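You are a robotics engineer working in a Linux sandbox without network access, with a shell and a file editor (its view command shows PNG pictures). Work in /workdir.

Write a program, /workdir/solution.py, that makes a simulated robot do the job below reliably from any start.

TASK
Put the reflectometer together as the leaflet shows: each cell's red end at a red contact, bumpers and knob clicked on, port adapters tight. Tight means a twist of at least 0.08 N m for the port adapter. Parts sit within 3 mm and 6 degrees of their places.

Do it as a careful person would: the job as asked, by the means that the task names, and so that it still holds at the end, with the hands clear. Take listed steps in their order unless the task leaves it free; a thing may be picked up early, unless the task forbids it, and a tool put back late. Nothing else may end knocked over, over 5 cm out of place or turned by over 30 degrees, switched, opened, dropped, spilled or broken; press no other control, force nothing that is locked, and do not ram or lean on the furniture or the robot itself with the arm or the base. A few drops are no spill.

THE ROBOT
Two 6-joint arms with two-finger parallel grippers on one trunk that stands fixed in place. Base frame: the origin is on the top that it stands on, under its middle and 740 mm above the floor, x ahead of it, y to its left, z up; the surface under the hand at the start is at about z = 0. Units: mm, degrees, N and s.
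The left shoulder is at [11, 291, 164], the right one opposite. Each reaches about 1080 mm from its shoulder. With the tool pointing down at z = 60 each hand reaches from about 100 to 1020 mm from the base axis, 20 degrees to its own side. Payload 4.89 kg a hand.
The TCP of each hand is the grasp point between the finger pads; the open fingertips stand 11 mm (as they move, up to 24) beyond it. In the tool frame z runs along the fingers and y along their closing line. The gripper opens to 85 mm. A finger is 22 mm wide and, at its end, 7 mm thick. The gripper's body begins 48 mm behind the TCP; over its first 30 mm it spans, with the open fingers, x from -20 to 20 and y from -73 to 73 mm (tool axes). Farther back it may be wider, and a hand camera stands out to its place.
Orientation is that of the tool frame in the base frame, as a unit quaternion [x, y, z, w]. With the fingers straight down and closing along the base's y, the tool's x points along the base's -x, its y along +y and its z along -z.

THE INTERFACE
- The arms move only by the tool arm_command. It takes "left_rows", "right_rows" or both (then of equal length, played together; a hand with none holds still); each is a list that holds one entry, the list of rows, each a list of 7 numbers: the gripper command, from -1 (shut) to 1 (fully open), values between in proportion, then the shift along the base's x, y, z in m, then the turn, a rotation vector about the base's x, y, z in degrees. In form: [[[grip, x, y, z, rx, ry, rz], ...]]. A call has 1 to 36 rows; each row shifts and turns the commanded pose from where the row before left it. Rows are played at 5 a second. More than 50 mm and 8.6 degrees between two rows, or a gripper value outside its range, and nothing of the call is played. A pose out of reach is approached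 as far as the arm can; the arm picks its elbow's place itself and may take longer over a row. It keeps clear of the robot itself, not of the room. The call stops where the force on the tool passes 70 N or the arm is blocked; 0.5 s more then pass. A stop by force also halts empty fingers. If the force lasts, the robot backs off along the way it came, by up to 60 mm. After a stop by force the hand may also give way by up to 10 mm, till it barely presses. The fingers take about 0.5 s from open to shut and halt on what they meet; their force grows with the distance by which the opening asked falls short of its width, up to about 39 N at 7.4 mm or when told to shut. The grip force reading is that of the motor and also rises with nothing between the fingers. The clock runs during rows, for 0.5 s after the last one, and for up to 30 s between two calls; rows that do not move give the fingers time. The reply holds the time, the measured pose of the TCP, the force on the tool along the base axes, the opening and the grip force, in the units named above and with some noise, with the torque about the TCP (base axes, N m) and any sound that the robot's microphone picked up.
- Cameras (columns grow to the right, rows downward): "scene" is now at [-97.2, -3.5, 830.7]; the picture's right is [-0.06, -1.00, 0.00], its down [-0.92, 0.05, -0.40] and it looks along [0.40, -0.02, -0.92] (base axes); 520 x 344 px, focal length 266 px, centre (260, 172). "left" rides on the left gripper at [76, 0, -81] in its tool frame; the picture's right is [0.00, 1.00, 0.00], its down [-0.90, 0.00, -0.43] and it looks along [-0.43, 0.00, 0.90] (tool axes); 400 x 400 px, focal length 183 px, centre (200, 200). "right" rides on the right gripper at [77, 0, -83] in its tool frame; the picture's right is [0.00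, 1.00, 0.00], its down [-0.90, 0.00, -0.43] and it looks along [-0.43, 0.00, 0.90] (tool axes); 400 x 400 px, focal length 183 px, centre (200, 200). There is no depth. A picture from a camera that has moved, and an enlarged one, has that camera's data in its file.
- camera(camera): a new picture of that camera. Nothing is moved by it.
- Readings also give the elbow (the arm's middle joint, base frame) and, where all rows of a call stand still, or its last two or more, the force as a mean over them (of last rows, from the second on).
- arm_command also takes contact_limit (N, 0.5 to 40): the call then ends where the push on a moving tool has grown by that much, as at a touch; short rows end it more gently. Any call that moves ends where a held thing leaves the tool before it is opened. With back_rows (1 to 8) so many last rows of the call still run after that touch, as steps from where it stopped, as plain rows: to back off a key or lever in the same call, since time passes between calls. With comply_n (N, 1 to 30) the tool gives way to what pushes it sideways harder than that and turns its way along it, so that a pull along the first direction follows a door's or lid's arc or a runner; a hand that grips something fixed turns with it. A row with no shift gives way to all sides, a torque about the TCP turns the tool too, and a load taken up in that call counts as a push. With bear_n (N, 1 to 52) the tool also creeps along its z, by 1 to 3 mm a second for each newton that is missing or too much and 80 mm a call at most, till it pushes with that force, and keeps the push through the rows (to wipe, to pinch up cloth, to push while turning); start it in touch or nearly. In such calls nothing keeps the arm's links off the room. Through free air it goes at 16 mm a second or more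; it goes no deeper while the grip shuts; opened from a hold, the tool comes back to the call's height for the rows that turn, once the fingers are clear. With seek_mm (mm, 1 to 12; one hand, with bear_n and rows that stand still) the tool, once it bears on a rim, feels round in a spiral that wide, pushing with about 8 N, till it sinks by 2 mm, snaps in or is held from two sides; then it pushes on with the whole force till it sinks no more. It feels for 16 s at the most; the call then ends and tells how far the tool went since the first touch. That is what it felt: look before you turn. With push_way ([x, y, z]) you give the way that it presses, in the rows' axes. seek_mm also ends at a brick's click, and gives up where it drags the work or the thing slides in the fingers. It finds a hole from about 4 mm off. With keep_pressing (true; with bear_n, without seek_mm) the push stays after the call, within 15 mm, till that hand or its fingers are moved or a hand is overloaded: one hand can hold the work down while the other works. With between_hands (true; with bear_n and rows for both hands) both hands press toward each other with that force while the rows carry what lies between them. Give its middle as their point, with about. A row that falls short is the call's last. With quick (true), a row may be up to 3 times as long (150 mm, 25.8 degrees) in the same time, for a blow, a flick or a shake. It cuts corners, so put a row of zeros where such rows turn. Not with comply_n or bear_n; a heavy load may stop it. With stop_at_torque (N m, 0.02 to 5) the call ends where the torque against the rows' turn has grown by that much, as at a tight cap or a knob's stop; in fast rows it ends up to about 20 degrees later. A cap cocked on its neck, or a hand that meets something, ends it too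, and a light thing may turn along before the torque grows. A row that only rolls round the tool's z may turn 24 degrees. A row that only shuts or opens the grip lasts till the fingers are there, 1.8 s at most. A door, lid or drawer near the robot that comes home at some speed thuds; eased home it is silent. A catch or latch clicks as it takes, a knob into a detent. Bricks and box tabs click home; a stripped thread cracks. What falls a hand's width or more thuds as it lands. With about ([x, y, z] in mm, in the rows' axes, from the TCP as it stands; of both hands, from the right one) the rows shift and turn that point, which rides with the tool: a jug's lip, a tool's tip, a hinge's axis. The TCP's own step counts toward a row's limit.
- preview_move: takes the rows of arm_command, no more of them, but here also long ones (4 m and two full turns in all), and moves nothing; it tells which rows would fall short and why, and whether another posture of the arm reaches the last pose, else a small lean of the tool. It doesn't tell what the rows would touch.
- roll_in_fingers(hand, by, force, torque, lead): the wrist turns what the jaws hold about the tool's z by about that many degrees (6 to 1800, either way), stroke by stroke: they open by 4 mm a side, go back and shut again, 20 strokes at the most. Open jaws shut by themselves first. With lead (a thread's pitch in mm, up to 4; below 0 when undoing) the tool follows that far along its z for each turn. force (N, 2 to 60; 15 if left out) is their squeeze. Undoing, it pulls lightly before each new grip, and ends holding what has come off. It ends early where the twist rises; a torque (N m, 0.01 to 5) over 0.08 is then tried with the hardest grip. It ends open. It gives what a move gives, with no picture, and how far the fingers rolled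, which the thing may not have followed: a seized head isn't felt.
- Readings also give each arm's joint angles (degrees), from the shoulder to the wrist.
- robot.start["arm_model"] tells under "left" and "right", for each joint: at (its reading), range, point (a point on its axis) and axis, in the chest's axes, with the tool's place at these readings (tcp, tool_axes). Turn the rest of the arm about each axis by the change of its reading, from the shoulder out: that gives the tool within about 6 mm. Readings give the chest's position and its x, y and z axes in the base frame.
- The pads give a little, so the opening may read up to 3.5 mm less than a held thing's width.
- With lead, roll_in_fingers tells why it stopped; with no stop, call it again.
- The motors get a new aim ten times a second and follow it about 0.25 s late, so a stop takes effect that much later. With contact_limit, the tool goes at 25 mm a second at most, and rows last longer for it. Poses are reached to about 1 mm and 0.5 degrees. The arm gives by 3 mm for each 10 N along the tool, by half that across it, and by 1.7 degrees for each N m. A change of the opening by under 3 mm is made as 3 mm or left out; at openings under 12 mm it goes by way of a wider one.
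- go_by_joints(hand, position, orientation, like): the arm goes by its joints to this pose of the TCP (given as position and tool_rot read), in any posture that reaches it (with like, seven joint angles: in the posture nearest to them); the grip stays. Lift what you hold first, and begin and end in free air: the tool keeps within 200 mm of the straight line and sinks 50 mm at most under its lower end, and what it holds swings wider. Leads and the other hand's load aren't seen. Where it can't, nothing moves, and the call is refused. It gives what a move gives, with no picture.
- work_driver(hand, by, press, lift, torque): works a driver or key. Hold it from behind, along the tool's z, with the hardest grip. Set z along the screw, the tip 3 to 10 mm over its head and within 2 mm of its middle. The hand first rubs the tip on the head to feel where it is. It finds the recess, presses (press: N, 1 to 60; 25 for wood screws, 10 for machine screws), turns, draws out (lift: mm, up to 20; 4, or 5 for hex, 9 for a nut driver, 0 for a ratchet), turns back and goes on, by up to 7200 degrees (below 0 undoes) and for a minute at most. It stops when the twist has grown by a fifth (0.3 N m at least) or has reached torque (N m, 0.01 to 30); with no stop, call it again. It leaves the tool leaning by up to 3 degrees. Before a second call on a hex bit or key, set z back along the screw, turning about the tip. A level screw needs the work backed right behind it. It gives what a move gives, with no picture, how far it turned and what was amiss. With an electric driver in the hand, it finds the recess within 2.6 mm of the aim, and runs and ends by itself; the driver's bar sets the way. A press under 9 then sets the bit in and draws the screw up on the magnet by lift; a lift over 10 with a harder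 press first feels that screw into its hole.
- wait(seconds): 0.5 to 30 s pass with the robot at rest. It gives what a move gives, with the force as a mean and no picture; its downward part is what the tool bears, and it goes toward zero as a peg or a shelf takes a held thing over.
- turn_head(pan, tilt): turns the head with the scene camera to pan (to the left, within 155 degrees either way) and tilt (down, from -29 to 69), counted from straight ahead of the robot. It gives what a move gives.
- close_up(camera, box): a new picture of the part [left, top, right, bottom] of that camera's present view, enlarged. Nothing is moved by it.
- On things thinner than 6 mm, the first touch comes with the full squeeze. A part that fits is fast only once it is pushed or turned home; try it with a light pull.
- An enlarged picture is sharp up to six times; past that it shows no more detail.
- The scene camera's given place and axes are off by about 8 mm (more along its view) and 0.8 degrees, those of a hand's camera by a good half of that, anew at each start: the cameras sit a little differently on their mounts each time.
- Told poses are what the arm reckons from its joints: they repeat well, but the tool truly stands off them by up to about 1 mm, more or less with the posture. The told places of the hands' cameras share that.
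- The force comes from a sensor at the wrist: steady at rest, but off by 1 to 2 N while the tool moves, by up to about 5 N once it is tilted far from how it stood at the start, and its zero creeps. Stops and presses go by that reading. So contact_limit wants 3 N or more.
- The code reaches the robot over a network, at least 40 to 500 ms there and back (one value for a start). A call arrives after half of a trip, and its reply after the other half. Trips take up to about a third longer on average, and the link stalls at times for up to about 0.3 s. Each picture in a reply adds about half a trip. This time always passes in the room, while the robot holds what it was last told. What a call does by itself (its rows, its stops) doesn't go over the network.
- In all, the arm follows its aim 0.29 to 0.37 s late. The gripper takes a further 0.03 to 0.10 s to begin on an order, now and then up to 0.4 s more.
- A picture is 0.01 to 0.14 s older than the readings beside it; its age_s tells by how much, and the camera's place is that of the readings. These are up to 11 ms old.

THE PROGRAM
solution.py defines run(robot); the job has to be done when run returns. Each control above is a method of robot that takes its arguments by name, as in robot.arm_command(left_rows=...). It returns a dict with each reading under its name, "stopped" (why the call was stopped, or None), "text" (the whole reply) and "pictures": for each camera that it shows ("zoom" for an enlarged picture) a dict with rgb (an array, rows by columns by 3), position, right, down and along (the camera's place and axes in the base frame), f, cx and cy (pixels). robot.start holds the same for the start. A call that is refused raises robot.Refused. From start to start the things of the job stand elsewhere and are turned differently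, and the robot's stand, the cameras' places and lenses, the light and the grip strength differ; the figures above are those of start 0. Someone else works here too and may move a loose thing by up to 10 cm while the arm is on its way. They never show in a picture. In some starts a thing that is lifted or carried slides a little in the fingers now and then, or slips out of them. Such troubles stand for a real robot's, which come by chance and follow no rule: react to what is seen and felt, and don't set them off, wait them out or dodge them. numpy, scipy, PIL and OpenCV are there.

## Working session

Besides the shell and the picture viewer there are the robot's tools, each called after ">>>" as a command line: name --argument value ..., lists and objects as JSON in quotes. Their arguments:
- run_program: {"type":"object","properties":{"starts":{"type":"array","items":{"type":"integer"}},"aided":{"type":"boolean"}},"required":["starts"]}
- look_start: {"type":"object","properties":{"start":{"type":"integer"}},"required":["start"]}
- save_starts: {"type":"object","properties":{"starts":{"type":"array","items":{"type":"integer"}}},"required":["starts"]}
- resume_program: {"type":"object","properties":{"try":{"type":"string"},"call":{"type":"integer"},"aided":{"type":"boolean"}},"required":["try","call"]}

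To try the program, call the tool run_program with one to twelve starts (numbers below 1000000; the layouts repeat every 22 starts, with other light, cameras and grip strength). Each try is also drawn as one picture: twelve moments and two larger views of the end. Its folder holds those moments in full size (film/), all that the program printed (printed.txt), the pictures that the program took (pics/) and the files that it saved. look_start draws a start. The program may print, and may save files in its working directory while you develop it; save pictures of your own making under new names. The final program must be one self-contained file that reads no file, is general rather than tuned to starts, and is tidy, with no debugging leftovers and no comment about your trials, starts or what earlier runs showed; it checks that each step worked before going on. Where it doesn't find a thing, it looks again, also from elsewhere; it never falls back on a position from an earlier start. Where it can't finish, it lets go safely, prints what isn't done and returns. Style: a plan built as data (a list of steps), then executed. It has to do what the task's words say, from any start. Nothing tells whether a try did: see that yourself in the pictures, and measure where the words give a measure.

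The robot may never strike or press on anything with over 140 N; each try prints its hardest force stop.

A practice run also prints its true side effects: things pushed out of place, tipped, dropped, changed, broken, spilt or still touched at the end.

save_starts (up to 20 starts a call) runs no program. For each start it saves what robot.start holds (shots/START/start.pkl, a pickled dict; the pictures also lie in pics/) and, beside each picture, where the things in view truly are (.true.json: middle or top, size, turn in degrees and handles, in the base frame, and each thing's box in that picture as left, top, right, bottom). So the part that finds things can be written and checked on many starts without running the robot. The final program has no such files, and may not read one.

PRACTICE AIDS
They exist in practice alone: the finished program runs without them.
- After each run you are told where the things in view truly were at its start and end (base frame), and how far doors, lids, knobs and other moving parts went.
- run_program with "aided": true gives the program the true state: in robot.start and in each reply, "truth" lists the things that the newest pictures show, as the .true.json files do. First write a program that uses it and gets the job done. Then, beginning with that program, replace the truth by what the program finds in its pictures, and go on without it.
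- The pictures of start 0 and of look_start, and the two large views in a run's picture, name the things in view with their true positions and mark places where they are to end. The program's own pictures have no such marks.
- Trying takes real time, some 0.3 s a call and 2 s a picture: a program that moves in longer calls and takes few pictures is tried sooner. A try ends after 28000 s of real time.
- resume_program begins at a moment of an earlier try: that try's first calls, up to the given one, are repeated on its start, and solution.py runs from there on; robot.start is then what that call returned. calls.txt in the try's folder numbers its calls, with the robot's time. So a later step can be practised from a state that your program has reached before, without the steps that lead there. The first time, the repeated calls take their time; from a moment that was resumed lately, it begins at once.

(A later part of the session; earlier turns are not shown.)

```bash
cd /workdir && cat src/50_arm* 
```

```text
# --------------------------------------------------------------------------- the arms

UPPER_ARM, FOREARM, SIDESTEP, WRIST_LINK, TOOL_LENGTH = 425, 392, 134, 100, 242
DOWN = frame(np.diag([-1.0, 1.0, -1.0]))
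HEAD_POST = np.array([[0, 0, 0, 55], *([5 - z / 9, 0, z, 27] for z in range(40, 600, 25))], float)


class Setback(Exception):
    """Something did not go as planned, and the step has to be taken up again."""


class Lost(Setback):
    """A part has left the fingers or the place where it lay; it was last known to be near a point."""

    def __init__(self, message, point):
        super().__init__(message)
        self.point = point


def tip_reach(opening):
    """How far the fingertips stand beyond the TCP."""
    return math.sqrt(57 ** 2 - (opening / 2 - 6) ** 2) - 33


def hand_boxes(opening):
    """The hand in its tool frame: pads, fingers, knuckles and links on both sides, then body, camera and wrist."""
    half, tip = opening / 2, tip_reach(opening)
    side = np.array([[(-11, half, tip - 37), (11, half + 7.3, tip)],
                     [(-8, half + 7, tip - 12), (8, half + 10.3, tip - 4)],
                     [(-8, half + 7, tip - 37), (8, half + 13.3, tip - 12)],
                     [(-19, half + 1, tip - 62), (19, half + 28, tip - 36)],
                     [(-19, 0, -90), (19, max(61, half + 31), -48)]])
    middle = [[(-38, -43, -142), (38, 43, -70)], [(38, -24, -125), (98, 24, -84)], [(-45, -45, -300), (45, 45, -140)]]
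    return np.concatenate([side, np.sort(side * [1, -1, 1], axis=1), middle])


def hand_solids(opening):
    return [box(*(low + high)[:2] / 2, *(high - low)[:2] + 1, low[2], high[2] + 0.8, "finger")
            for low, high in hand_boxes(opening + 1)[:-3]]


def between(start, end, share):
    return frame(spin(share * spin_of(end @ inv(start))) @ start[:3, :3], start[:3, 3] + share * (end - start)[:3, 3])


class Arm:
    """One arm with its gripper and camera, what it was last told and what it holds."""

    def __init__(self, rig, name):
        self.rig, self.name, self.side = rig, name, 1 if name == "right" else -1
        self.shoulder = np.add(rig.state["arm_model"][name]["point"][0], rig.state["chest position"])
        self.aim, self.grip = self.pose, 1.0
        self.mount, self.gain, self.calibrated = np.eye(4), None, False
        self.held, self.hold, self.width = None, None, 0.0
        picture = rig.state["pictures"].get(name) or rig.call("camera", camera=name)["pictures"][name]
        self.lens = View(picture, self.mount)
        self.camera = inv(self.pose) @ self.lens.told
        self.rest = self.pose_at([-160 * self.side, 430, 300, 0, 0, 0])
        self.resting_limbs = self.limbs(self.rest)

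    @property
    def pose(self):
        return frame(Rotation.from_quat(self.reading("tool_rot")).as_matrix(), self.reading("position"))

    @property
    def load(self):
        return Thing(self.held, self.pose @ self.hold, True)

    def reading(self, what):
        return self.rig.state[f"{self.name}_{what}"]

    def posture(self, tool):
        """A tool pose as the arm's heading, its reach, the height, the wrist's roll and the tool's slant."""
        x, y, _ = tool[:3, 3] - TOOL_LENGTH * tool[:3, 2] - self.shoulder
        reach = math.sqrt(max(x * x + y * y - SIDESTEP ** 2, 0))
        heading = wrap(math.degrees(math.atan2(y, x) - self.side * math.atan2(SIDESTEP, reach)))
        axes = at(yaw=-heading)[:3, :3] @ tool[:3, :3]
        link = unit(np.array([-axes[2, 2], 0, axes[0, 2]]))
        roll = math.degrees(math.atan2(-link @ axes[:, 1], -link @ axes[:, 0]))
        return np.array([heading, reach, tool[2, 3], roll, *axes[:2, 2]])

    def pose_at(self, posture):
        heading, reach, height, roll, x, y = posture
        along = np.array([x, y, -math.sqrt(1 - x * x - y * y)])
        back = unit(np.array([along[2], 0, -along[0]]))
        tool = frame(np.column_stack([back, np.cross(along, back), along]),
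                     (reach + TOOL_LENGTH * x, self.side * SIDESTEP + TOOL_LENGTH * y, height))
        return at(*self.shoulder[:2], 0, heading) @ tool @ at(yaw=-roll)

    def limbs(self, tool):
        """Balls (x, y, z, radius) that fill the arm from its foot to its wrist, or None if out of reach."""
        heading, reach, _, roll, x, _ = self.posture(tool)
        link, level = unit(np.array([-tool[2, 2], x])), self.shoulder[2]
        out, up = np.array([reach, tool[2, 3] - TOOL_LENGTH * tool[2, 2] - level]) - WRIST_LINK * link
        span = math.hypot(out, up)
        if not 157 < span < 805 or reach < 60 or abs(roll) > 171:
            return None
        angle = math.atan2(up, out) + math.acos((span ** 2 + UPPER_ARM ** 2 - FOREARM ** 2) / (2 * span * UPPER_ARM))
        ahead, above = UPPER_ARM * math.cos(angle), level + UPPER_ARM * math.sin(angle)
        joints = np.array([[0, 0, 0, 76], [0, 0, 70, 60], [0, 0, level, 60], [0, 138, level, 62],
                           [ahead, 138, above, 58], [ahead, 7, above, 55], [out, 7, level + up, 42]], float)
        balls = np.vstack([np.linspace(a, b, int(norm(b - a) / 35) + 2) for a, b in zip(joints, joints[1:])])
        return np.c_[carry(at(*self.shoulder[:2], 0, heading), balls[:, :3] * [1, self.side, 1]), balls[:, 3]]

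    def swing(self, start, end):
        """The way between two poses that turns the arm about its foot, as a function of the share gone."""
        a, b = self.posture(start), self.posture(end)
        return lambda share: self.pose_at(a + share * (b - a))

    def rows(self, poses, start):
        return [[self.grip, *((b - a)[:3, 3] / 1000).tolist(), *spin_of(b @ inv(a)).tolist()]
                for a, b in zip([start, *poses], poses)]

    def play(self, poses, **options):
        """Leads the tool through poses, one to a row; tells whether it got to the last."""
        for first in range(0, len(poses), 36):
            rows = self.rows(poses[first:first + 36], self.aim)
            stopped = self.rig.call("arm_command", **{self.name + "_rows": [rows]}, **options)["stopped"]
            self.aim = poses[first + len(rows) - 1]
            if stopped or norm((self.aim - self.pose)[:3, 3]) > 25:
                self.aim, stopped = self.pose, stopped or "it fell behind"
            if self.held and ("left the tool" in (stopped or "") or self.reading("opening") < 0.4 * self.width):
                kind, self.held = self.held, None
                raise Lost(f"the {kind.name} slipped out of the fingers", self.pose[:3, 3])
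            if stopped:
                return False
        return True

    def path(self, start, end, pace, first=5):
        """Poses, one to a row, that gather speed and slow down again between two poses."""
        near = norm((end - start)[:3, 3]) < 100 and norm(spin_of(end @ inv(start))) < 10
        way = functools.partial(between, start, end) if near else self.swing(start, end)
        rows = np.array(self.rows([way(i / 12) for i in range(1, 13)], start))
        length = 12.6 * max(1000 * norm(rows[:, 1:4], axis=1).max(), 5.5 * norm(rows[:, 4:], axis=1).max())
        for count in itertools.count(1):
            speed = np.minimum(12 * np.minimum(np.arange(count), np.arange(count)[::-1]) + first, pace)
            if speed.sum() >= length:
                return [way(share) for share in np.cumsum(speed) / speed.sum()]

    def go(self, *goals, pace=45.0):
        """Moves through free air by way of the goals."""
        for _ in range(3):
            poses = [pose for ends in zip([self.aim, *goals], goals) for pose in self.path(*ends, pace)]
            if not self.play(poses + poses[-1:]):
                break
            miss = inv(self.aim) @ self.pose
            if norm(miss[:3, 3]) < 2.5 and norm(spin_of(miss)) < 1.5:
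                self.aim = between(self.aim, self.pose, 0.2)
                return
            self.aim, goals = self.pose, goals[-1:]
        raise Setback(f"the {self.name} arm did not get where it was sent")

    def creep(self, goal, pace, limit):
        """Moves straight toward a pose until the push on the tool grows by limit; tells whether it got there."""
        count = max(1, math.ceil(norm((goal - self.aim)[:3, 3]) / pace))
        return self.play([between(self.aim, goal, (i + 1) / count) for i in range(count)], contact_limit=limit)

    def yielding(self, tool, **arguments):
        """Makes a call in which the arm goes its own way, and reckons where that has left its aim."""
        reply = self.rig.call(tool, **arguments)
        self.aim = shifted(self.pose, -0.35 * UP * max(0, self.reading("wrist_force")[2]))
        return reply

    def bear(self, force, rows=3, **options):
        """Presses straight down."""
        return self.yielding("arm_command", **{self.name + "_rows": [self.rows([self.aim] * rows, self.aim)]},
                             bear_n=force, push_way=[0, 0, -1], **options)

    def can_go(self, *goals):
        """Asks the robot whether it could pass through the goals without meeting itself."""
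        poses = []
        for start, end in zip([self.aim, *goals], goals):
            change = abs(self.posture(end) - self.posture(start))
            count = 1 + int(max(change[0] / 22, change[3] / 70))
            poses += [self.swing(start, end)((i + 1) / count) for i in range(count)]
        try:
            return "fall short" not in self.rig.robot.preview_move(
                **{self.name + "_rows": [self.rows(poses[:36], self.aim)]})["text"]
        except self.rig.robot.Refused:
            return True

    def set_opening(self, opening):
        """Sets the opening that the fingers take during the next move."""
        self.grip = float(np.clip(opening / 42.5 - 1, -1, 1))

    def jaws(self, opening):
        self.set_opening(opening)
        self.play([self.aim])
        return self.reading("opening")

    def look(self, points=None, margin=0.0):
        """A picture from the hand's camera, enlarged to the points and a margin (mm) round them."""
        if points is None:
            picture = self.rig.call("camera", camera=self.name)["pictures"][self.name]
        else:
            lens = self.lens
            lens.told = self.pose @ self.camera
            lens.set_mount(self.mount)
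            pixels, spare = lens.project(points), margin * lens.scale(points)[:, None]
            low, high = np.maximum((pixels - spare).min(0), 0), np.minimum((pixels + spare).max(0), lens.size)
            side = int(np.clip(max(high - low), lens.size[0] / 6 + 1, lens.size[0] * 0.8))
            left, top = (int(v) for v in np.clip((low + high - side) / 2, 0, lens.size - side))
            picture = self.rig.call("close_up", camera=self.name,
                                    box=[left, top, left + side, top + side])["pictures"]["zoom"]
        if self.gain is None:
            self.gain = white_balance(View(picture, self.mount))
        view = View(picture, self.mount, self.gain)
        view.robot = [(hand_solids(self.reading("opening")), self.pose)]
        record(self, picture, view)  #DEV
        return view


class Rig:
    """The robot with its latest readings, its two arms and the camera on its head."""

    def __init__(self, robot):
        self.robot, self.state = robot, dict(robot.start)
        self.arms = [Arm(self, "right"), Arm(self, "left")]
        self.mount = np.eye(4)

    def call(self, tool, **arguments):
        try:
            reply = getattr(self.robot, tool)(**arguments)
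        except self.robot.Refused as refusal:
            raise Setback(f"{tool} was refused: {refusal}") from refusal
        self.state.update(reply)
        return reply

    def other(self, arm):
        return self.arms[arm is self.arms[0]]

    def overview(self, zoom=4):
        """The bench as the head sees it, pieced together from enlarged pictures."""
        whole = self.call("camera", camera="scene")["pictures"]["scene"]
        plain, rgb = View(whole, self.mount), cv2.resize(np.float32(whole["rgb"]), None, fx=zoom, fy=zoom)
        tile = plain.size // zoom
        far, near = plain.project([[640, 0, 0], [-40, 0, 0]])[:, 1]
        for top in np.linspace(far, near - tile[1], math.ceil((near - far) / tile[1] - 0.15)):
            middle = plain.on_plane([plain.centre[0], top + tile[1] / 2], 0)[0]
            first, last = plain.project([[middle, 620, 0], [middle, -620, 0]])[:, 0]
            count = math.ceil((last - first) / tile[0])
            for left in np.linspace(first, last - tile[0], count):
                x, y = (int(v) for v in np.clip([left, top], 0, plain.size - tile))
                part = self.call("close_up", camera="scene",
                                 box=[x, y, x + int(tile[0]), y + int(tile[1])])["pictures"]["zoom"]
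                exposure = plain.rgb[y:y + tile[1], x:x + tile[0]].mean() / np.mean(part["rgb"])
                k = zoom * whole["f"] / part["f"]
                warp = [[k, 0, zoom * whole["cx"] - 0.5 - k * (part["cx"] - 0.5)],
                        [0, k, zoom * whole["cy"] - 0.5 - k * (part["cy"] - 0.5)]]
                cv2.warpAffine(np.float32(part["rgb"] * exposure), np.array(warp), rgb.shape[1::-1], rgb,
                               borderMode=cv2.BORDER_TRANSPARENT)
        picture = dict(whole, rgb=rgb, **{key: zoom * whole[key] for key in ("f", "cx", "cy")})
        record(None, picture, None)  #DEV
        return View(picture, self.mount, white_balance(plain))
```

```bash
cd /workdir && cat src/55_planner*
```

```text
# --------------------------------------------------------------------------- what is where

class Bench:
    """What is known to lie where: the leaflet, the loose things and the work with the parts fitted to it."""

    def __init__(self, arms):
        self.arms, self.leaflet, self.work, self.loose = arms, None, None, []
        self.fitted = [Thing(BACK, np.eye(4))]

    @property
    def things(self):
        return [thing for thing in (self.leaflet, self.work, *self.loose) if thing]

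    @property
    def ceiling(self):
        """A height that clears everything but the leaflet."""
        return max([44] + [thing.cloud[:, 2].max() for thing in self.things if thing is not self.leaflet]) + 14

    def bodies(self, but=None):
        return [thing.body for thing in self.things if thing is not but]

    def obstacles(self, but=None, above=-np.inf):
        points = np.vstack([np.empty((0, 3))] + [thing.cloud for thing in self.things if thing is not but])
        return points[points[:, 2] > above]

    def near(self, pose, kind, but=None):
        """The points of things that a hand working at a part in this pose could meet."""
        points = self.obstacles(but, pose[2, 3] - 12)
        return points[norm(points[:, :2] - pose[:2, 3], axis=1) < kind.radius + 50 + 1.6 * points[:, 2]]

    def missing(self, kind):
        return kind.count - [*(thing.kind for thing in self.fitted + self.loose),
                             *(arm.held for arm in self.arms)].count(kind)

    def seat_of(self, step):
        return self.work.pose @ next(part.pose for part in self.fitted if part.kind is step.base) @ step.seat

    def seats_of(self, step):
        """A step's seat in each of the turns that leave its part looking the same."""
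        return [self.seat_of(step) @ at(yaw=yaw) for yaw in range(0, 360, step.kind.period or 15)]

    def misfit(self, step, pose):
        """How far a pose is from a step's seat: sideways (mm), upward (mm) and in angle (degrees)."""
        off = inv(self.seat_of(step)) @ pose
        turn = abs(wrap(yaw_of(off), step.kind.period)) if step.kind.period else 0
        return norm(off[:2, 3]), off[2, 3], max(turn, tilt_of(off))

    def fit(self, step, thing):
        """Makes a loose thing that sits in a step's seat a part of the work."""
        seat = self.seat_of(step)
        if thing.kind.large:
            off = inv(seat) @ thing.pose
            seat = seat @ at(*np.clip(off[:2, 3], -1.2, 1.2), 0, np.clip(yaw_of(off), -0.7, 0.7))
        self.loose.remove(thing)
        self.fitted.append(Thing(thing.kind, inv(self.work.pose) @ seat))
        self.work.kind = Kind("work", [solid.moved(part.pose) for part in self.fitted for solid in part.kind.solids],
                              "orange", 360)


# --------------------------------------------------------------------------- planning moves

# A way to take a thing: by which arm and grip, the tool's pose in the thing's frame, its lean, whether
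# the thing can go straight to its seat in that grip or has to be set down first, and the cost.
Pick = namedtuple("Pick", "arm grip grasp lean direct cost")
FOOT_ROOM = 112


def grasp_pose(kind, grip, turn, lean, direct):
    """The tool's pose in a part's frame. A leaning tool leans away from its camera, the pads upright."""
    sine = math.sin(math.radians(lean))
    offset = 6 * min(1.0, abs(sine) / 0.4) * np.sign(sine)
    floor = grip.z if direct or kind.large else 1.8
    tips = at(grip.x, grip.y, floor + (11 - abs(offset)) * abs(sine), grip.yaw + turn)
    return tips @ frame(spin([0, lean, 0])) @ DOWN @ at(offset, 0, -tip_reach(grip.width))


def cheapest(options):
    """Of (cost, ...) options those that are possible, the cheapest first."""
    return sorted((option for option in options if option[0] < np.inf), key=lambda option: option[0])


class Planner:
    """Chooses poses and ways that keep a hand clear of things and of the robot, and travels those ways."""

    def __init__(self, rig, bench):
        self.rig, self.bench, self.failures = rig, bench, []

    # ---- keeping clear

    def room(self, arm, tool):
        """How far the hand and its load are from the robot itself; far below 0 if the pose is out of reach."""
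        limbs, other = arm.limbs(tool), self.rig.other(arm)
        if limbs is None:
            return -1000.0
        balls, leaflet = np.vstack([HEAD_POST, other.resting_limbs]), self.bench.leaflet
        apart = (norm(limbs[:, None, :3] - balls[:, :3], axis=2) - limbs[:, 3:] - balls[:, 3]).min()
        if leaflet:
            apart = min(apart, gap(LEAFLET_FACE, leaflet.pose @ LEAFLET_SLOPE, limbs[:, :3], limbs[:, 3]) - 15)
        balls = np.vstack([balls, limbs[:-4]])
        load = gap(arm.held.bounds, tool @ arm.hold, balls[:, :3], balls[:, 3]) + 15 if arm.held else np.inf
        return min(apart, load, gap(hand_boxes(60), tool, balls[:, :3], balls[:, 3]))

    def strain(self, arm, tool, opening, points, slack=2.0):
        """The cost of working at a pose: 0 with room all round, infinite where the hand surely does not fit."""
        room = self.room(arm, tool)
        clear = gap(hand_boxes(opening), tool, points) if room > 5 else -np.inf
        if clear < -slack:
            return np.inf
        failed = sum(arm is by and norm((tool - tried)[:3, 3]) < 25
                     and norm(spin_of(tool @ inv(tried)) * [3, 3, 1]) < 28 for by, tried in self.failures)
        stretch = max(0, norm(tool[:2, 3] - arm.shoulder[:2]) - 600)
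        return max(0, 32 - room) / 2 + max(0, 10 - clear) ** 2 / 8 + 20 * (clear < 0) + 25 * failed + stretch / 20

    def effort(self, arm, tool):
        return abs(arm.posture(tool) - arm.posture(arm.aim)) @ [0.02, 0, 0, 0.006, 0, 0]

    def backed_off(self, tool):
        """The tool drawn back along its fingers until they are above everything."""
        return tool @ at(z=min(0, (self.bench.ceiling + 26 - tool[2, 3]) / tool[2, 2]))

    def hover(self, tool, kind, hold):
        """The tool raised until the part in it is above everything else."""
        return shifted(tool, UP * max(0, self.bench.ceiling - carry(tool @ hold, kind.cloud)[:, 2].min()))

    def way_out(self, arm):
        """The poses that take a hand up from among things, its load first drawn away from the arms' feet."""
        if not arm.held:
            poses = [self.backed_off(arm.aim)]
            return poses if poses[0][2, 3] > arm.aim[2, 3] + 3 else []
        if self.hover(arm.aim, arm.held, arm.hold)[2, 3] < arm.aim[2, 3] + 5:
            return []
        poses = []
        for foot in (each.shoulder for each in self.rig.arms):
            spokes = (carry(arm.aim @ arm.hold, arm.held.cloud) - foot) * [1, 1, 0]
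            spoke = spokes[norm(spokes, axis=1).argmin()]
            if norm(spoke) < FOOT_ROOM:
                poses = [shifted(arm.aim, UP * 10), shifted(arm.aim, UP * 12 + FOOT_ROOM * unit(spoke) - spoke)]
        last = [arm.aim, *poses][-1]
        straight = self.hover(last, arm.held, arm.hold)
        slanted = self.hover(self.backed_off(shifted(last, UP * 18)), arm.held, arm.hold)
        if min(self.clearance(arm, slanted), 10) > self.clearance(arm, straight) + 2:
            return [*poses, shifted(last, UP * 18), slanted]
        return [*poses, straight]

    def clearance(self, arm, tool, points=None):
        """How far, up to 20 mm, the hand and its load are from everything high enough to be met on the way."""
        points = self.bench.obstacles(above=30) if points is None else points
        points = points[norm(points[:, :2] - tool[:2, 3], axis=1) < 240]
        load = gap(arm.held.bounds, tool @ arm.hold, points) + 6 if arm.held else np.inf
        return min(self.room(arm, tool) - 5, load, gap(hand_boxes(60), tool, points), 20)

    def is_free(self, arm, poses):
        """Whether a way through poses keeps its distance, or at least gains it from either end."""
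        points, tools = self.bench.obstacles(above=30), poses[:1]
        for ends in zip(poses, poses[1:]):
            tools += arm.path(*ends, 40, 40)
        first, last = (self.clearance(arm, tool, points) for tool in (tools[0], tools[-1]))
        return all(self.clearance(arm, tools[i], points) >= min(first + i - 4, last + len(tools) - i - 5, 14)
                   for i in sorted(range(len(tools)), key=lambda index: index % 5))

    def route(self, arm, start, goal):
        """The poses to pass on a short way between two poses that keeps clear of everything."""
        ends, options = np.array([arm.posture(start), arm.posture(goal)]), [(0, [])]
        for lift, reach, roll in itertools.product((0, 50, 120, 260), (None, 520, 440, 380, 320), ((0, 1), (0, 0), (1, 1))):
            vias = ends + [0, 0, lift, 0, 0, 0]
            vias[:, 1], vias[:, 2], vias[:, 3] = reach or vias[:, 1], np.minimum(vias[:, 2], 340), ends[roll, 3]
            legs = np.diff([ends[0], *vias, ends[1]], axis=0) * [8, 1, 1, 4, 0, 0]
            options.append((norm(legs, axis=1).sum(), [arm.pose_at(posture) for posture in vias]))
        for _, vias in cheapest(options):
            if self.is_free(arm, [start, *vias, goal]):
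                return [*vias, goal]
        raise Setback(f"the {arm.name} arm has no free way")

    def way(self, arm, goal):
        first = self.way_out(arm)
        return [*first, *self.route(arm, [arm.aim, *first][-1], goal)]

    def travel(self, arm, goal):
        """Takes a hand from wherever it is to a pose in free air, the other arm out of its way."""
        self.park(self.rig.other(arm))
        if norm((arm.aim - goal)[:3, 3]) > 2 or norm(spin_of(goal @ inv(arm.aim))) > 1:
            arm.go(*self.way(arm, goal))

    def park(self, arm):
        if norm((arm.aim - arm.rest)[:3, 3]) > 20:
            high = shifted(arm.aim, UP * max(0, 330 - arm.aim[2, 3]))
            arm.go(*(self.way(arm, arm.rest) if self.bench.leaflet else [high, *self.route(arm, high, arm.rest)]))

    def allows(self, arm, *poses):
        """Whether the robot agrees that an arm can go through poses; if not, the last is shunned from now on."""
        self.park(self.rig.other(arm))
        with contextlib.suppress(Setback):
            if arm.can_go(*self.way(arm, poses[0]), *poses[1:]):
                return True
        note("not allowed", arm.name, poses[-1])  #DEV
        self.failures.append((arm, poses[-1]))
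        return False

    # ---- choosing poses

    def easiest(self, tools, opening, points):
        """The arm and the one of these tool poses with which work is easiest."""
        options = [(self.strain(arm, tool, opening, points) + self.strain(arm, self.backed_off(tool), opening, ())
                    + self.effort(arm, tool), arm, tool) for arm in self.rig.arms if not arm.held for tool in tools]
        for _, arm, tool in cheapest(options)[:12]:
            if self.allows(arm, self.backed_off(tool), tool):
                return arm, tool
        raise Setback("neither hand can get there")

    def deliveries(self, arm, thing, hold, width, places):
        """The costs and poses of those places that an arm can bring a thing to, the best first."""
        kind, points, options = thing.kind, self.bench.near(places[0], thing.kind, thing), []
        for place in places:
            tool = place @ inv(hold)
            cost = self.strain(arm, tool, width + 4, points)
            if cost < np.inf:
                cost += self.strain(arm, self.hover(tool, kind, hold), width, ())
            options.append((cost + (self.effort(arm, tool) if arm.held else abs(arm.posture(tool)[3]) / 150), place))
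        return cheapest(options)

    def picks(self, thing, step, detour=14.0, leans=(0, 15, 25, 35, 45)):
        """The ways to take a thing, the best first. The detour is the cost of setting it down on the way."""
        kind, points, picks = thing.kind, self.bench.near(thing.pose, thing.kind, thing), []
        seats, slack = self.bench.seats_of(step), 2 if thing.seen_close else 8
        for lean, direct in itertools.product(leans, (True, False)):
            toll = lean / 3 + 10 * bool(lean) + (0 if direct else detour)
            if direct and lean and (not kind.period or lean > 35) or min([999, *(p.cost for p in picks)]) < toll:
                continue
            for arm, grip in itertools.product(self.rig.arms, kind.grips):
                onward = None if direct else [(0,)]
                for turn in range(0, 360, 180 if kind.period else 15):
                    grasp = grasp_pose(kind, grip, turn, lean, direct)
                    tool = thing.pose @ grasp
                    cost = self.strain(arm, tool, grip.width + 8, points, slack)
                    if cost == np.inf:
                        continue
                    if onward is None or direct and kind.period:
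                        onward = self.deliveries(arm, thing, inv(grasp), grip.width, seats)
                    cost += self.strain(arm, self.backed_off(tool), grip.width + 8, points[points[:, 2] > 40], slack)
                    if onward and cost < np.inf:
                        cost += max(0, onward[0][0] - 12) + onward[0][0] / 4 + toll + grip.cost + self.effort(arm, tool)
                        picks.append(Pick(arm, grip, grasp, lean, direct, cost))
        return sorted(picks, key=lambda pick: pick.cost)

    def lookout(self, arm, tool, thing):
        """A pose near a tool pose at a thing from which the camera sees that as nearly from above as it can."""
        above, points = self.backed_off(tool), self.bench.obstacles(above=40)
        lifted = shifted(above, UP * max(0, thing.kind.radius - 60))
        across = (thing.pose - lifted @ arm.camera)[:3, 3] * [1, 1, 0]
        across += lifted[:3, 0] * [1, 1, 0] * max(0, thing.kind.radius - 40) * 0.8
        for share in (0.9, 0.6, 0.3):
            tool = shifted(lifted, share * across)
            if self.room(arm, tool) > 32 and gap(hand_boxes(70), tool, points) > 10:
                return tool
        return above

    def clearing(self, arm, step):
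        """The costs and poses of free places where an arm can set its load down to be taken again."""
        kind, held, points = arm.held, arm.load.pose, self.bench.obstacles()[::3]
        low, spots, options = points[points[:, 2] < 150, :2], [], []
        for spot in itertools.product(range(130, 470, 20), range(-400, 401, 20)):
            feet = min(norm(spot - each.shoulder[:2]) for each in self.rig.arms)
            if feet > 280 and norm(spot) > 190 and norm(spot - arm.shoulder[:2]) < 680:
                free = norm(low - spot, axis=1).min() - kind.size[1] / 2
                spots.append((max(0, 60 - free) + norm(held[:2, 3] - spot) / 40 + abs(spot[1]) / 60, spot))
        chosen = []
        for cost, spot in sorted(spots):
            if len(chosen) < 16 and all(norm(np.subtract(spot, other)) > 30 for other in chosen):
                chosen.append(spot)
                close, turns = points[norm(points[:, :2] - spot, axis=1) < 260], []
                for turn in range(-180, 180, 20):
                    place = at(*spot, 0, yaw_of(held) + turn)
                    free = min(gap(kind.bounds, place, close), 35)
                    strain = self.strain(arm, place @ inv(arm.hold), arm.width + 10, close) if free > 6 else np.inf
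                    turns.append((cost / 2 + strain + abs(turn) / 60 + (35 - free) / 2, place))
                options += cheapest(turns)[:4:3]
        weighed = []
        for cost, place in cheapest(options):
            if all(cost < best for best, _ in weighed):
                onward = self.picks(Thing(kind, place, True), step, np.inf, [0])
                weighed.append((cost + (max(0, onward[0].cost - 8) if onward else 60), place))
        return cheapest(weighed)
```

```bash
cd /workdir && cat src/58_scout*
```

```text
# --------------------------------------------------------------------------- looking

class Scout:
    """Keeps the bench's list of things true, with the cameras of the head and of the hands."""

    def __init__(self, rig, bench, planner):
        self.rig, self.bench, self.planner, self.phantoms = rig, bench, planner, []

    def list_loose(self, chart, kinds):
        """Adds what a chart shows of the things that are missing, and stands those on a holder on its floor."""
        bench, known = self.bench, len(self.bench.loose)
        for kind in kinds:
            if bench.missing(kind) > 0:
                found = [thing for thing in find_loose(chart, kind, bench.things) if sum(
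                    other.kind is kind and norm((other.pose - thing.pose)[:2, 3]) < 15 for other in self.phantoms) < 2]
                bench.loose += found[:bench.missing(kind)]
        for thing, holder in itertools.product(bench.loose[known:], bench.loose):
            if holder.kind in (TRAY, STAND) and thing.kind.radius < 40:
                floor = holder.kind.solids[0].points.max(0)
                if np.all(abs((inv(holder.pose) @ thing.pose)[:2, 3]) < floor[:2]):
                    sight = chart.view.eye - thing.pose[:3, 3]
                    thing.pose = shifted(thing.pose, sight * (floor[2] - thing.pose[2, 3]) / sight[2])

    def survey(self):
        """Finds everything anew with the head's camera, the arms out of its way."""
        rig, bench = self.rig, self.bench
        for arm in sorted(rig.arms, key=lambda each: each.aim[2, 3]):
            self.planner.park(arm)
        rig.call("turn_head", pan=0, tilt=64)
        view = rig.overview()
        chart, kind = Chart(view, WORK_AREA), bench.work.kind if bench.work else BACK
        leaflet, shell = find_leaflet(chart), find_shell(chart, kind)
        note("survey", leaflet, shell)  #DEV
        if bench.leaflet and (leaflet is None or norm((leaflet - bench.leaflet.pose)[:3, 3]) < 10):
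            leaflet = bench.leaflet.pose
        if leaflet is None or shell is None:
            raise Setback("the leaflet and the back shell were not both found")
        bench.leaflet, bench.work = Thing(LEAFLET, leaflet), Thing(kind, at(*shell[:2, 3], 0, yaw_of(shell)))
        if not all(arm.calibrated for arm in rig.arms):
            for arm in reversed(rig.arms):
                self.calibrate(arm)
            rig.mount = inv(view.told) @ bench.work.pose @ inv(shell) @ view.pose
            view.set_mount(rig.mount)
            chart = Chart(view, WORK_AREA)
            bench.leaflet.pose = next(pose for pose in (find_leaflet(chart), leaflet) if pose is not None)
        bench.loose = []
        self.list_loose(chart, LOOSE)
        note("missing", [(k.name, bench.missing(k)) for k in LOOSE if bench.missing(k)])  #DEV

    def calibrate(self, arm):
        """Finds how a hand's camera sits on its mount, by looking at the back shell from three sides."""
        work, views, poses = self.bench.work, [], []
        arm.mount = np.eye(4)
        heading = arm.posture(shifted(DOWN, work.pose[:3, 3]))[0]
        for roll, height in ((-105, 130), (0, 180), (105, 130)):
            tool = at(*work.pose[:2, 3], height, heading + roll * arm.side) @ at(x=30) @ DOWN
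            self.planner.travel(arm, max((shifted(tool, [x, 0, 0]) for x in (0, 25, 50, 75)),
                                         key=lambda each: min(self.planner.room(arm, each), 35)))
            views.append(arm.look(work.cloud, 20))
            pose, _ = sweep(views[-1], work.kind.solids, poses[-1] if poses else work.pose, (), 40, 3, 18)
            pose, merit = confirm(views[-1], work.kind, pose, (), True)
            note("calibration view", pose, merit)  #DEV
            if merit < 0.4:
                raise Setback(f"the {arm.name} camera did not find the back shell")
            poses.append(pose)
        system = np.vstack([np.c_[-view.pose[:3, :3], np.eye(3)[:, :2]] for view in views])
        *shift, x, y = np.linalg.lstsq(system, np.concatenate([pose[:3, 3] for pose in poses]), rcond=None)[0]
        for view in views:
            view.set_mount(at(*shift))
        pose = at(x, y, 0, yaw_of(poses[1]))
        for reach in (3.0, 1.5):
            pose, support, _, mount = fit(views, work.kind.solids, pose, reach=reach, mount_freedom=(5, 5, 5, 1, 1, 1))
        note("calibrated", arm.name, pose, support, mount[:3, 3], spin_of(mount))  #DEV
        if support < 0.6:
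            raise Setback(f"the {arm.name} camera's views of the back shell disagree")
        work.pose, work.seen_close, arm.mount, arm.calibrated = pose, True, mount, True

    def look_round(self, point, kinds):
        """Looks straight down on the bench round a point with a hand's camera."""
        tools = [at(point[0] + back, point[1], 210, yaw) @ at(x=30) @ DOWN
                 for yaw in range(0, 360, 30) for back in ([-60] if point[0] > 400 else [0, 90][:1 + (point[0] < 250)])]
        arm, tool = self.planner.easiest(tools, 85, self.bench.obstacles(above=100))
        arm.set_opening(85)
        self.planner.travel(arm, tool)
        view = arm.look([(point[0] + x, point[1] + y, 0) for x, y in corners_of(130, 130)])
        self.list_loose(Chart(view, np.add(point[:2], [[-220], [220]])), kinds)

    def search(self, kind, point=None):
        """Looks for one more of a kind of part: round a point, with the head, then all over with the hands."""
        everywhere = [(x, y * way) for x, way in ((150, 1), (400, -1)) for y in range(-480, 481, 240)]
        looks = [functools.partial(self.look_round, point, [kind])] * (point is not None) + [self.survey]
        missing = self.bench.missing(kind)
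        for look in looks + [functools.partial(self.look_round, spot, [kind]) for spot in everywhere]:
            with contextlib.suppress(Setback):
                look()
            if self.bench.missing(kind) < missing:
                return
        self.phantoms = []
        raise Setback(f"no {kind.name} was found")

    def sight(self, arm, thing):
        """Measures a loose thing with a hand's camera, and gives the view."""
        kind, others = thing.kind, self.bench.bodies(thing)
        view = arm.look(thing.cloud, 16)
        pose, _ = sweep(view, kind.solids, thing.pose, others, 14, kind.period and 5, 12 * kind.large)
        pose, merit = confirm(view, kind, pose, others, kind.large or kind is CELL)
        note("sighted", kind.name, pose, merit, "off", (pose - thing.pose)[:3, 3]); show(view, kind.solids, pose, others)  #DEV
        if merit < 0.4:
            self.bench.loose.remove(thing)
            self.phantoms.append(thing)
            raise Lost(f"the {kind.name} is not where it was seen", thing.pose[:3, 3])
        thing.pose, thing.seen_close = pose, True
        return view

    def sight_again(self, arm, thing, first):
        """Checks from a second side that a thing still lies where a first view showed it, and finds its height."""
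        kind, others = thing.kind, self.bench.bodies(thing)
        view = arm.look(thing.cloud, 8)
        tilt = 4 if kind in (CELL, BOARD, FRONT) or tilt_of(thing.pose) > 1 else 0
        pose = fit([first, view], kind.solids, thing.pose, others, kind.freedom((3, 3, 4), (tilt, tilt, 3)), 4).pose
        support = fit([view], kind.solids, pose, others, kind.freedom((0.3, 0.3, 0), (0, 0, 0.3)), 1.5).support
        note("again", kind.name, pose, support, "off", (pose - thing.pose)[:3, 3]); show(view, kind.solids, pose, others)  #DEV
        if support < 0.3:
            raise Setback(f"the {kind.name} has moved")
        if not kind.large and tilt_of(pose) < 4:
            pose = at(*carry(pose, UP * 9) - UP * 9, yaw_of(pose))
        if pose[2, 3] < 2.5:
            sight = first.eye - pose[:3, 3]
            pose = at(*pose[:3, 3] - sight * pose[2, 3] / sight[2], yaw_of(pose))
        thing.pose = pose

    def find_work(self, arm):
        """Measures where the work stands; if it has been moved, finds it again."""
        work = self.bench.work
        view, others = arm.look(work.cloud, 5), self.bench.bodies(work) + ([arm.load.body] if arm.held else [])
        pose, _ = sweep(view, work.kind.solids, work.pose, others, 6 if work.seen_close else 16, 2)
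        result = fit([view], work.kind.solids, at(*pose[:2, 3], 0, yaw_of(pose)), others, (5, 5, 0.3, 0.1, 0.1, 3))
        note("work", result.pose, result.support, result.edges); show(view, work.kind.solids, result.pose, others)  #DEV
        if result.support < 0.38:
            self.survey()
            raise Setback("the work was not where it had been")
        work.pose, work.seen_close = at(*result.pose[:3, 3], yaw_of(result.pose)), True

    def find_hold(self, arm):
        """Measures how the part sits in the fingers."""
        pads = at(z=tip_reach(arm.width) - 6)
        solids, others = [solid.moved(inv(pads) @ arm.hold) for solid in arm.held.solids], self.bench.bodies()
        view, pose = arm.look(arm.load.cloud, 10), arm.pose @ pads
        twist = 1.0 if arm.held.period else 0.0
        best = fit([view], solids, pose, others, (0.4, 1, 0.6, 0.5 * twist, 2 * twist, twist))
        note("in hand", arm.held.name, best.support, best.edges, (inv(pose) @ best.pose)[:3, 3], spin_of(inv(pose) @ best.pose)); show(view, solids, best.pose, others)  #DEV
        if best.support < 0.62:
            coarse, freedom = view.shrunk(float(view.scale(pose[:3, 3])) / 1.2), (4, 1, 6, 1, 8, twist)
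            starts = [pose @ frame(spin([0, pitch, 0]), (0, 0, slide))
                      for pitch in (0, 8, -8, 18, -18) for slide in (0, 6, -6)]
            rough = sorted((fit([coarse], solids, start, others, freedom, 5) for start in starts),
                           key=lambda each: -each.support)
            slid = max((fit([view], solids, each.pose, others, freedom) for each in rough[:3]),
                       key=lambda each: each.support)
            note("slid?", slid.support, slid.edges, (inv(pose) @ slid.pose)[:3, 3], spin_of(inv(pose) @ slid.pose)); show(view, solids, slid.pose, others)  #DEV
            best = slid if slid.support > max(best.support + 0.12, 0.45) else best
        if best.support > 0.3:
            arm.hold = inv(arm.pose) @ best.pose @ inv(pads) @ arm.hold

    def is_seated(self, arm, step, thing):
        """Whether a thing that should lie in a step's seat is seen to do so."""
        self.find_work(arm)
        kind, others = thing.kind, self.bench.bodies(thing)
        view = arm.look(thing.cloud, 8)
        seat = min(self.bench.seats_of(step), key=lambda each: norm(spin_of(each @ inv(thing.pose)))) @ at(z=step.rest)
        result = fit([view], kind.solids, seat, others, kind.freedom((2, 2, 0.2), (0.6, 0.6, 3)), 2.5)
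        aside, _, angle = self.bench.misfit(step, result.pose)
        note("inspect", kind.name, inv(seat) @ result.pose, result.support, result.edges, "likeness", likeness(view, kind.solids, result.pose, others)); show(view, kind.solids, result.pose, others)  #DEV
        seated = result.support > 0.35 and likeness(view, kind.solids, result.pose, others) > 0.5 and aside < 2.6 and angle < 3
        if seated:
            thing.pose = result.pose
        return seated
```

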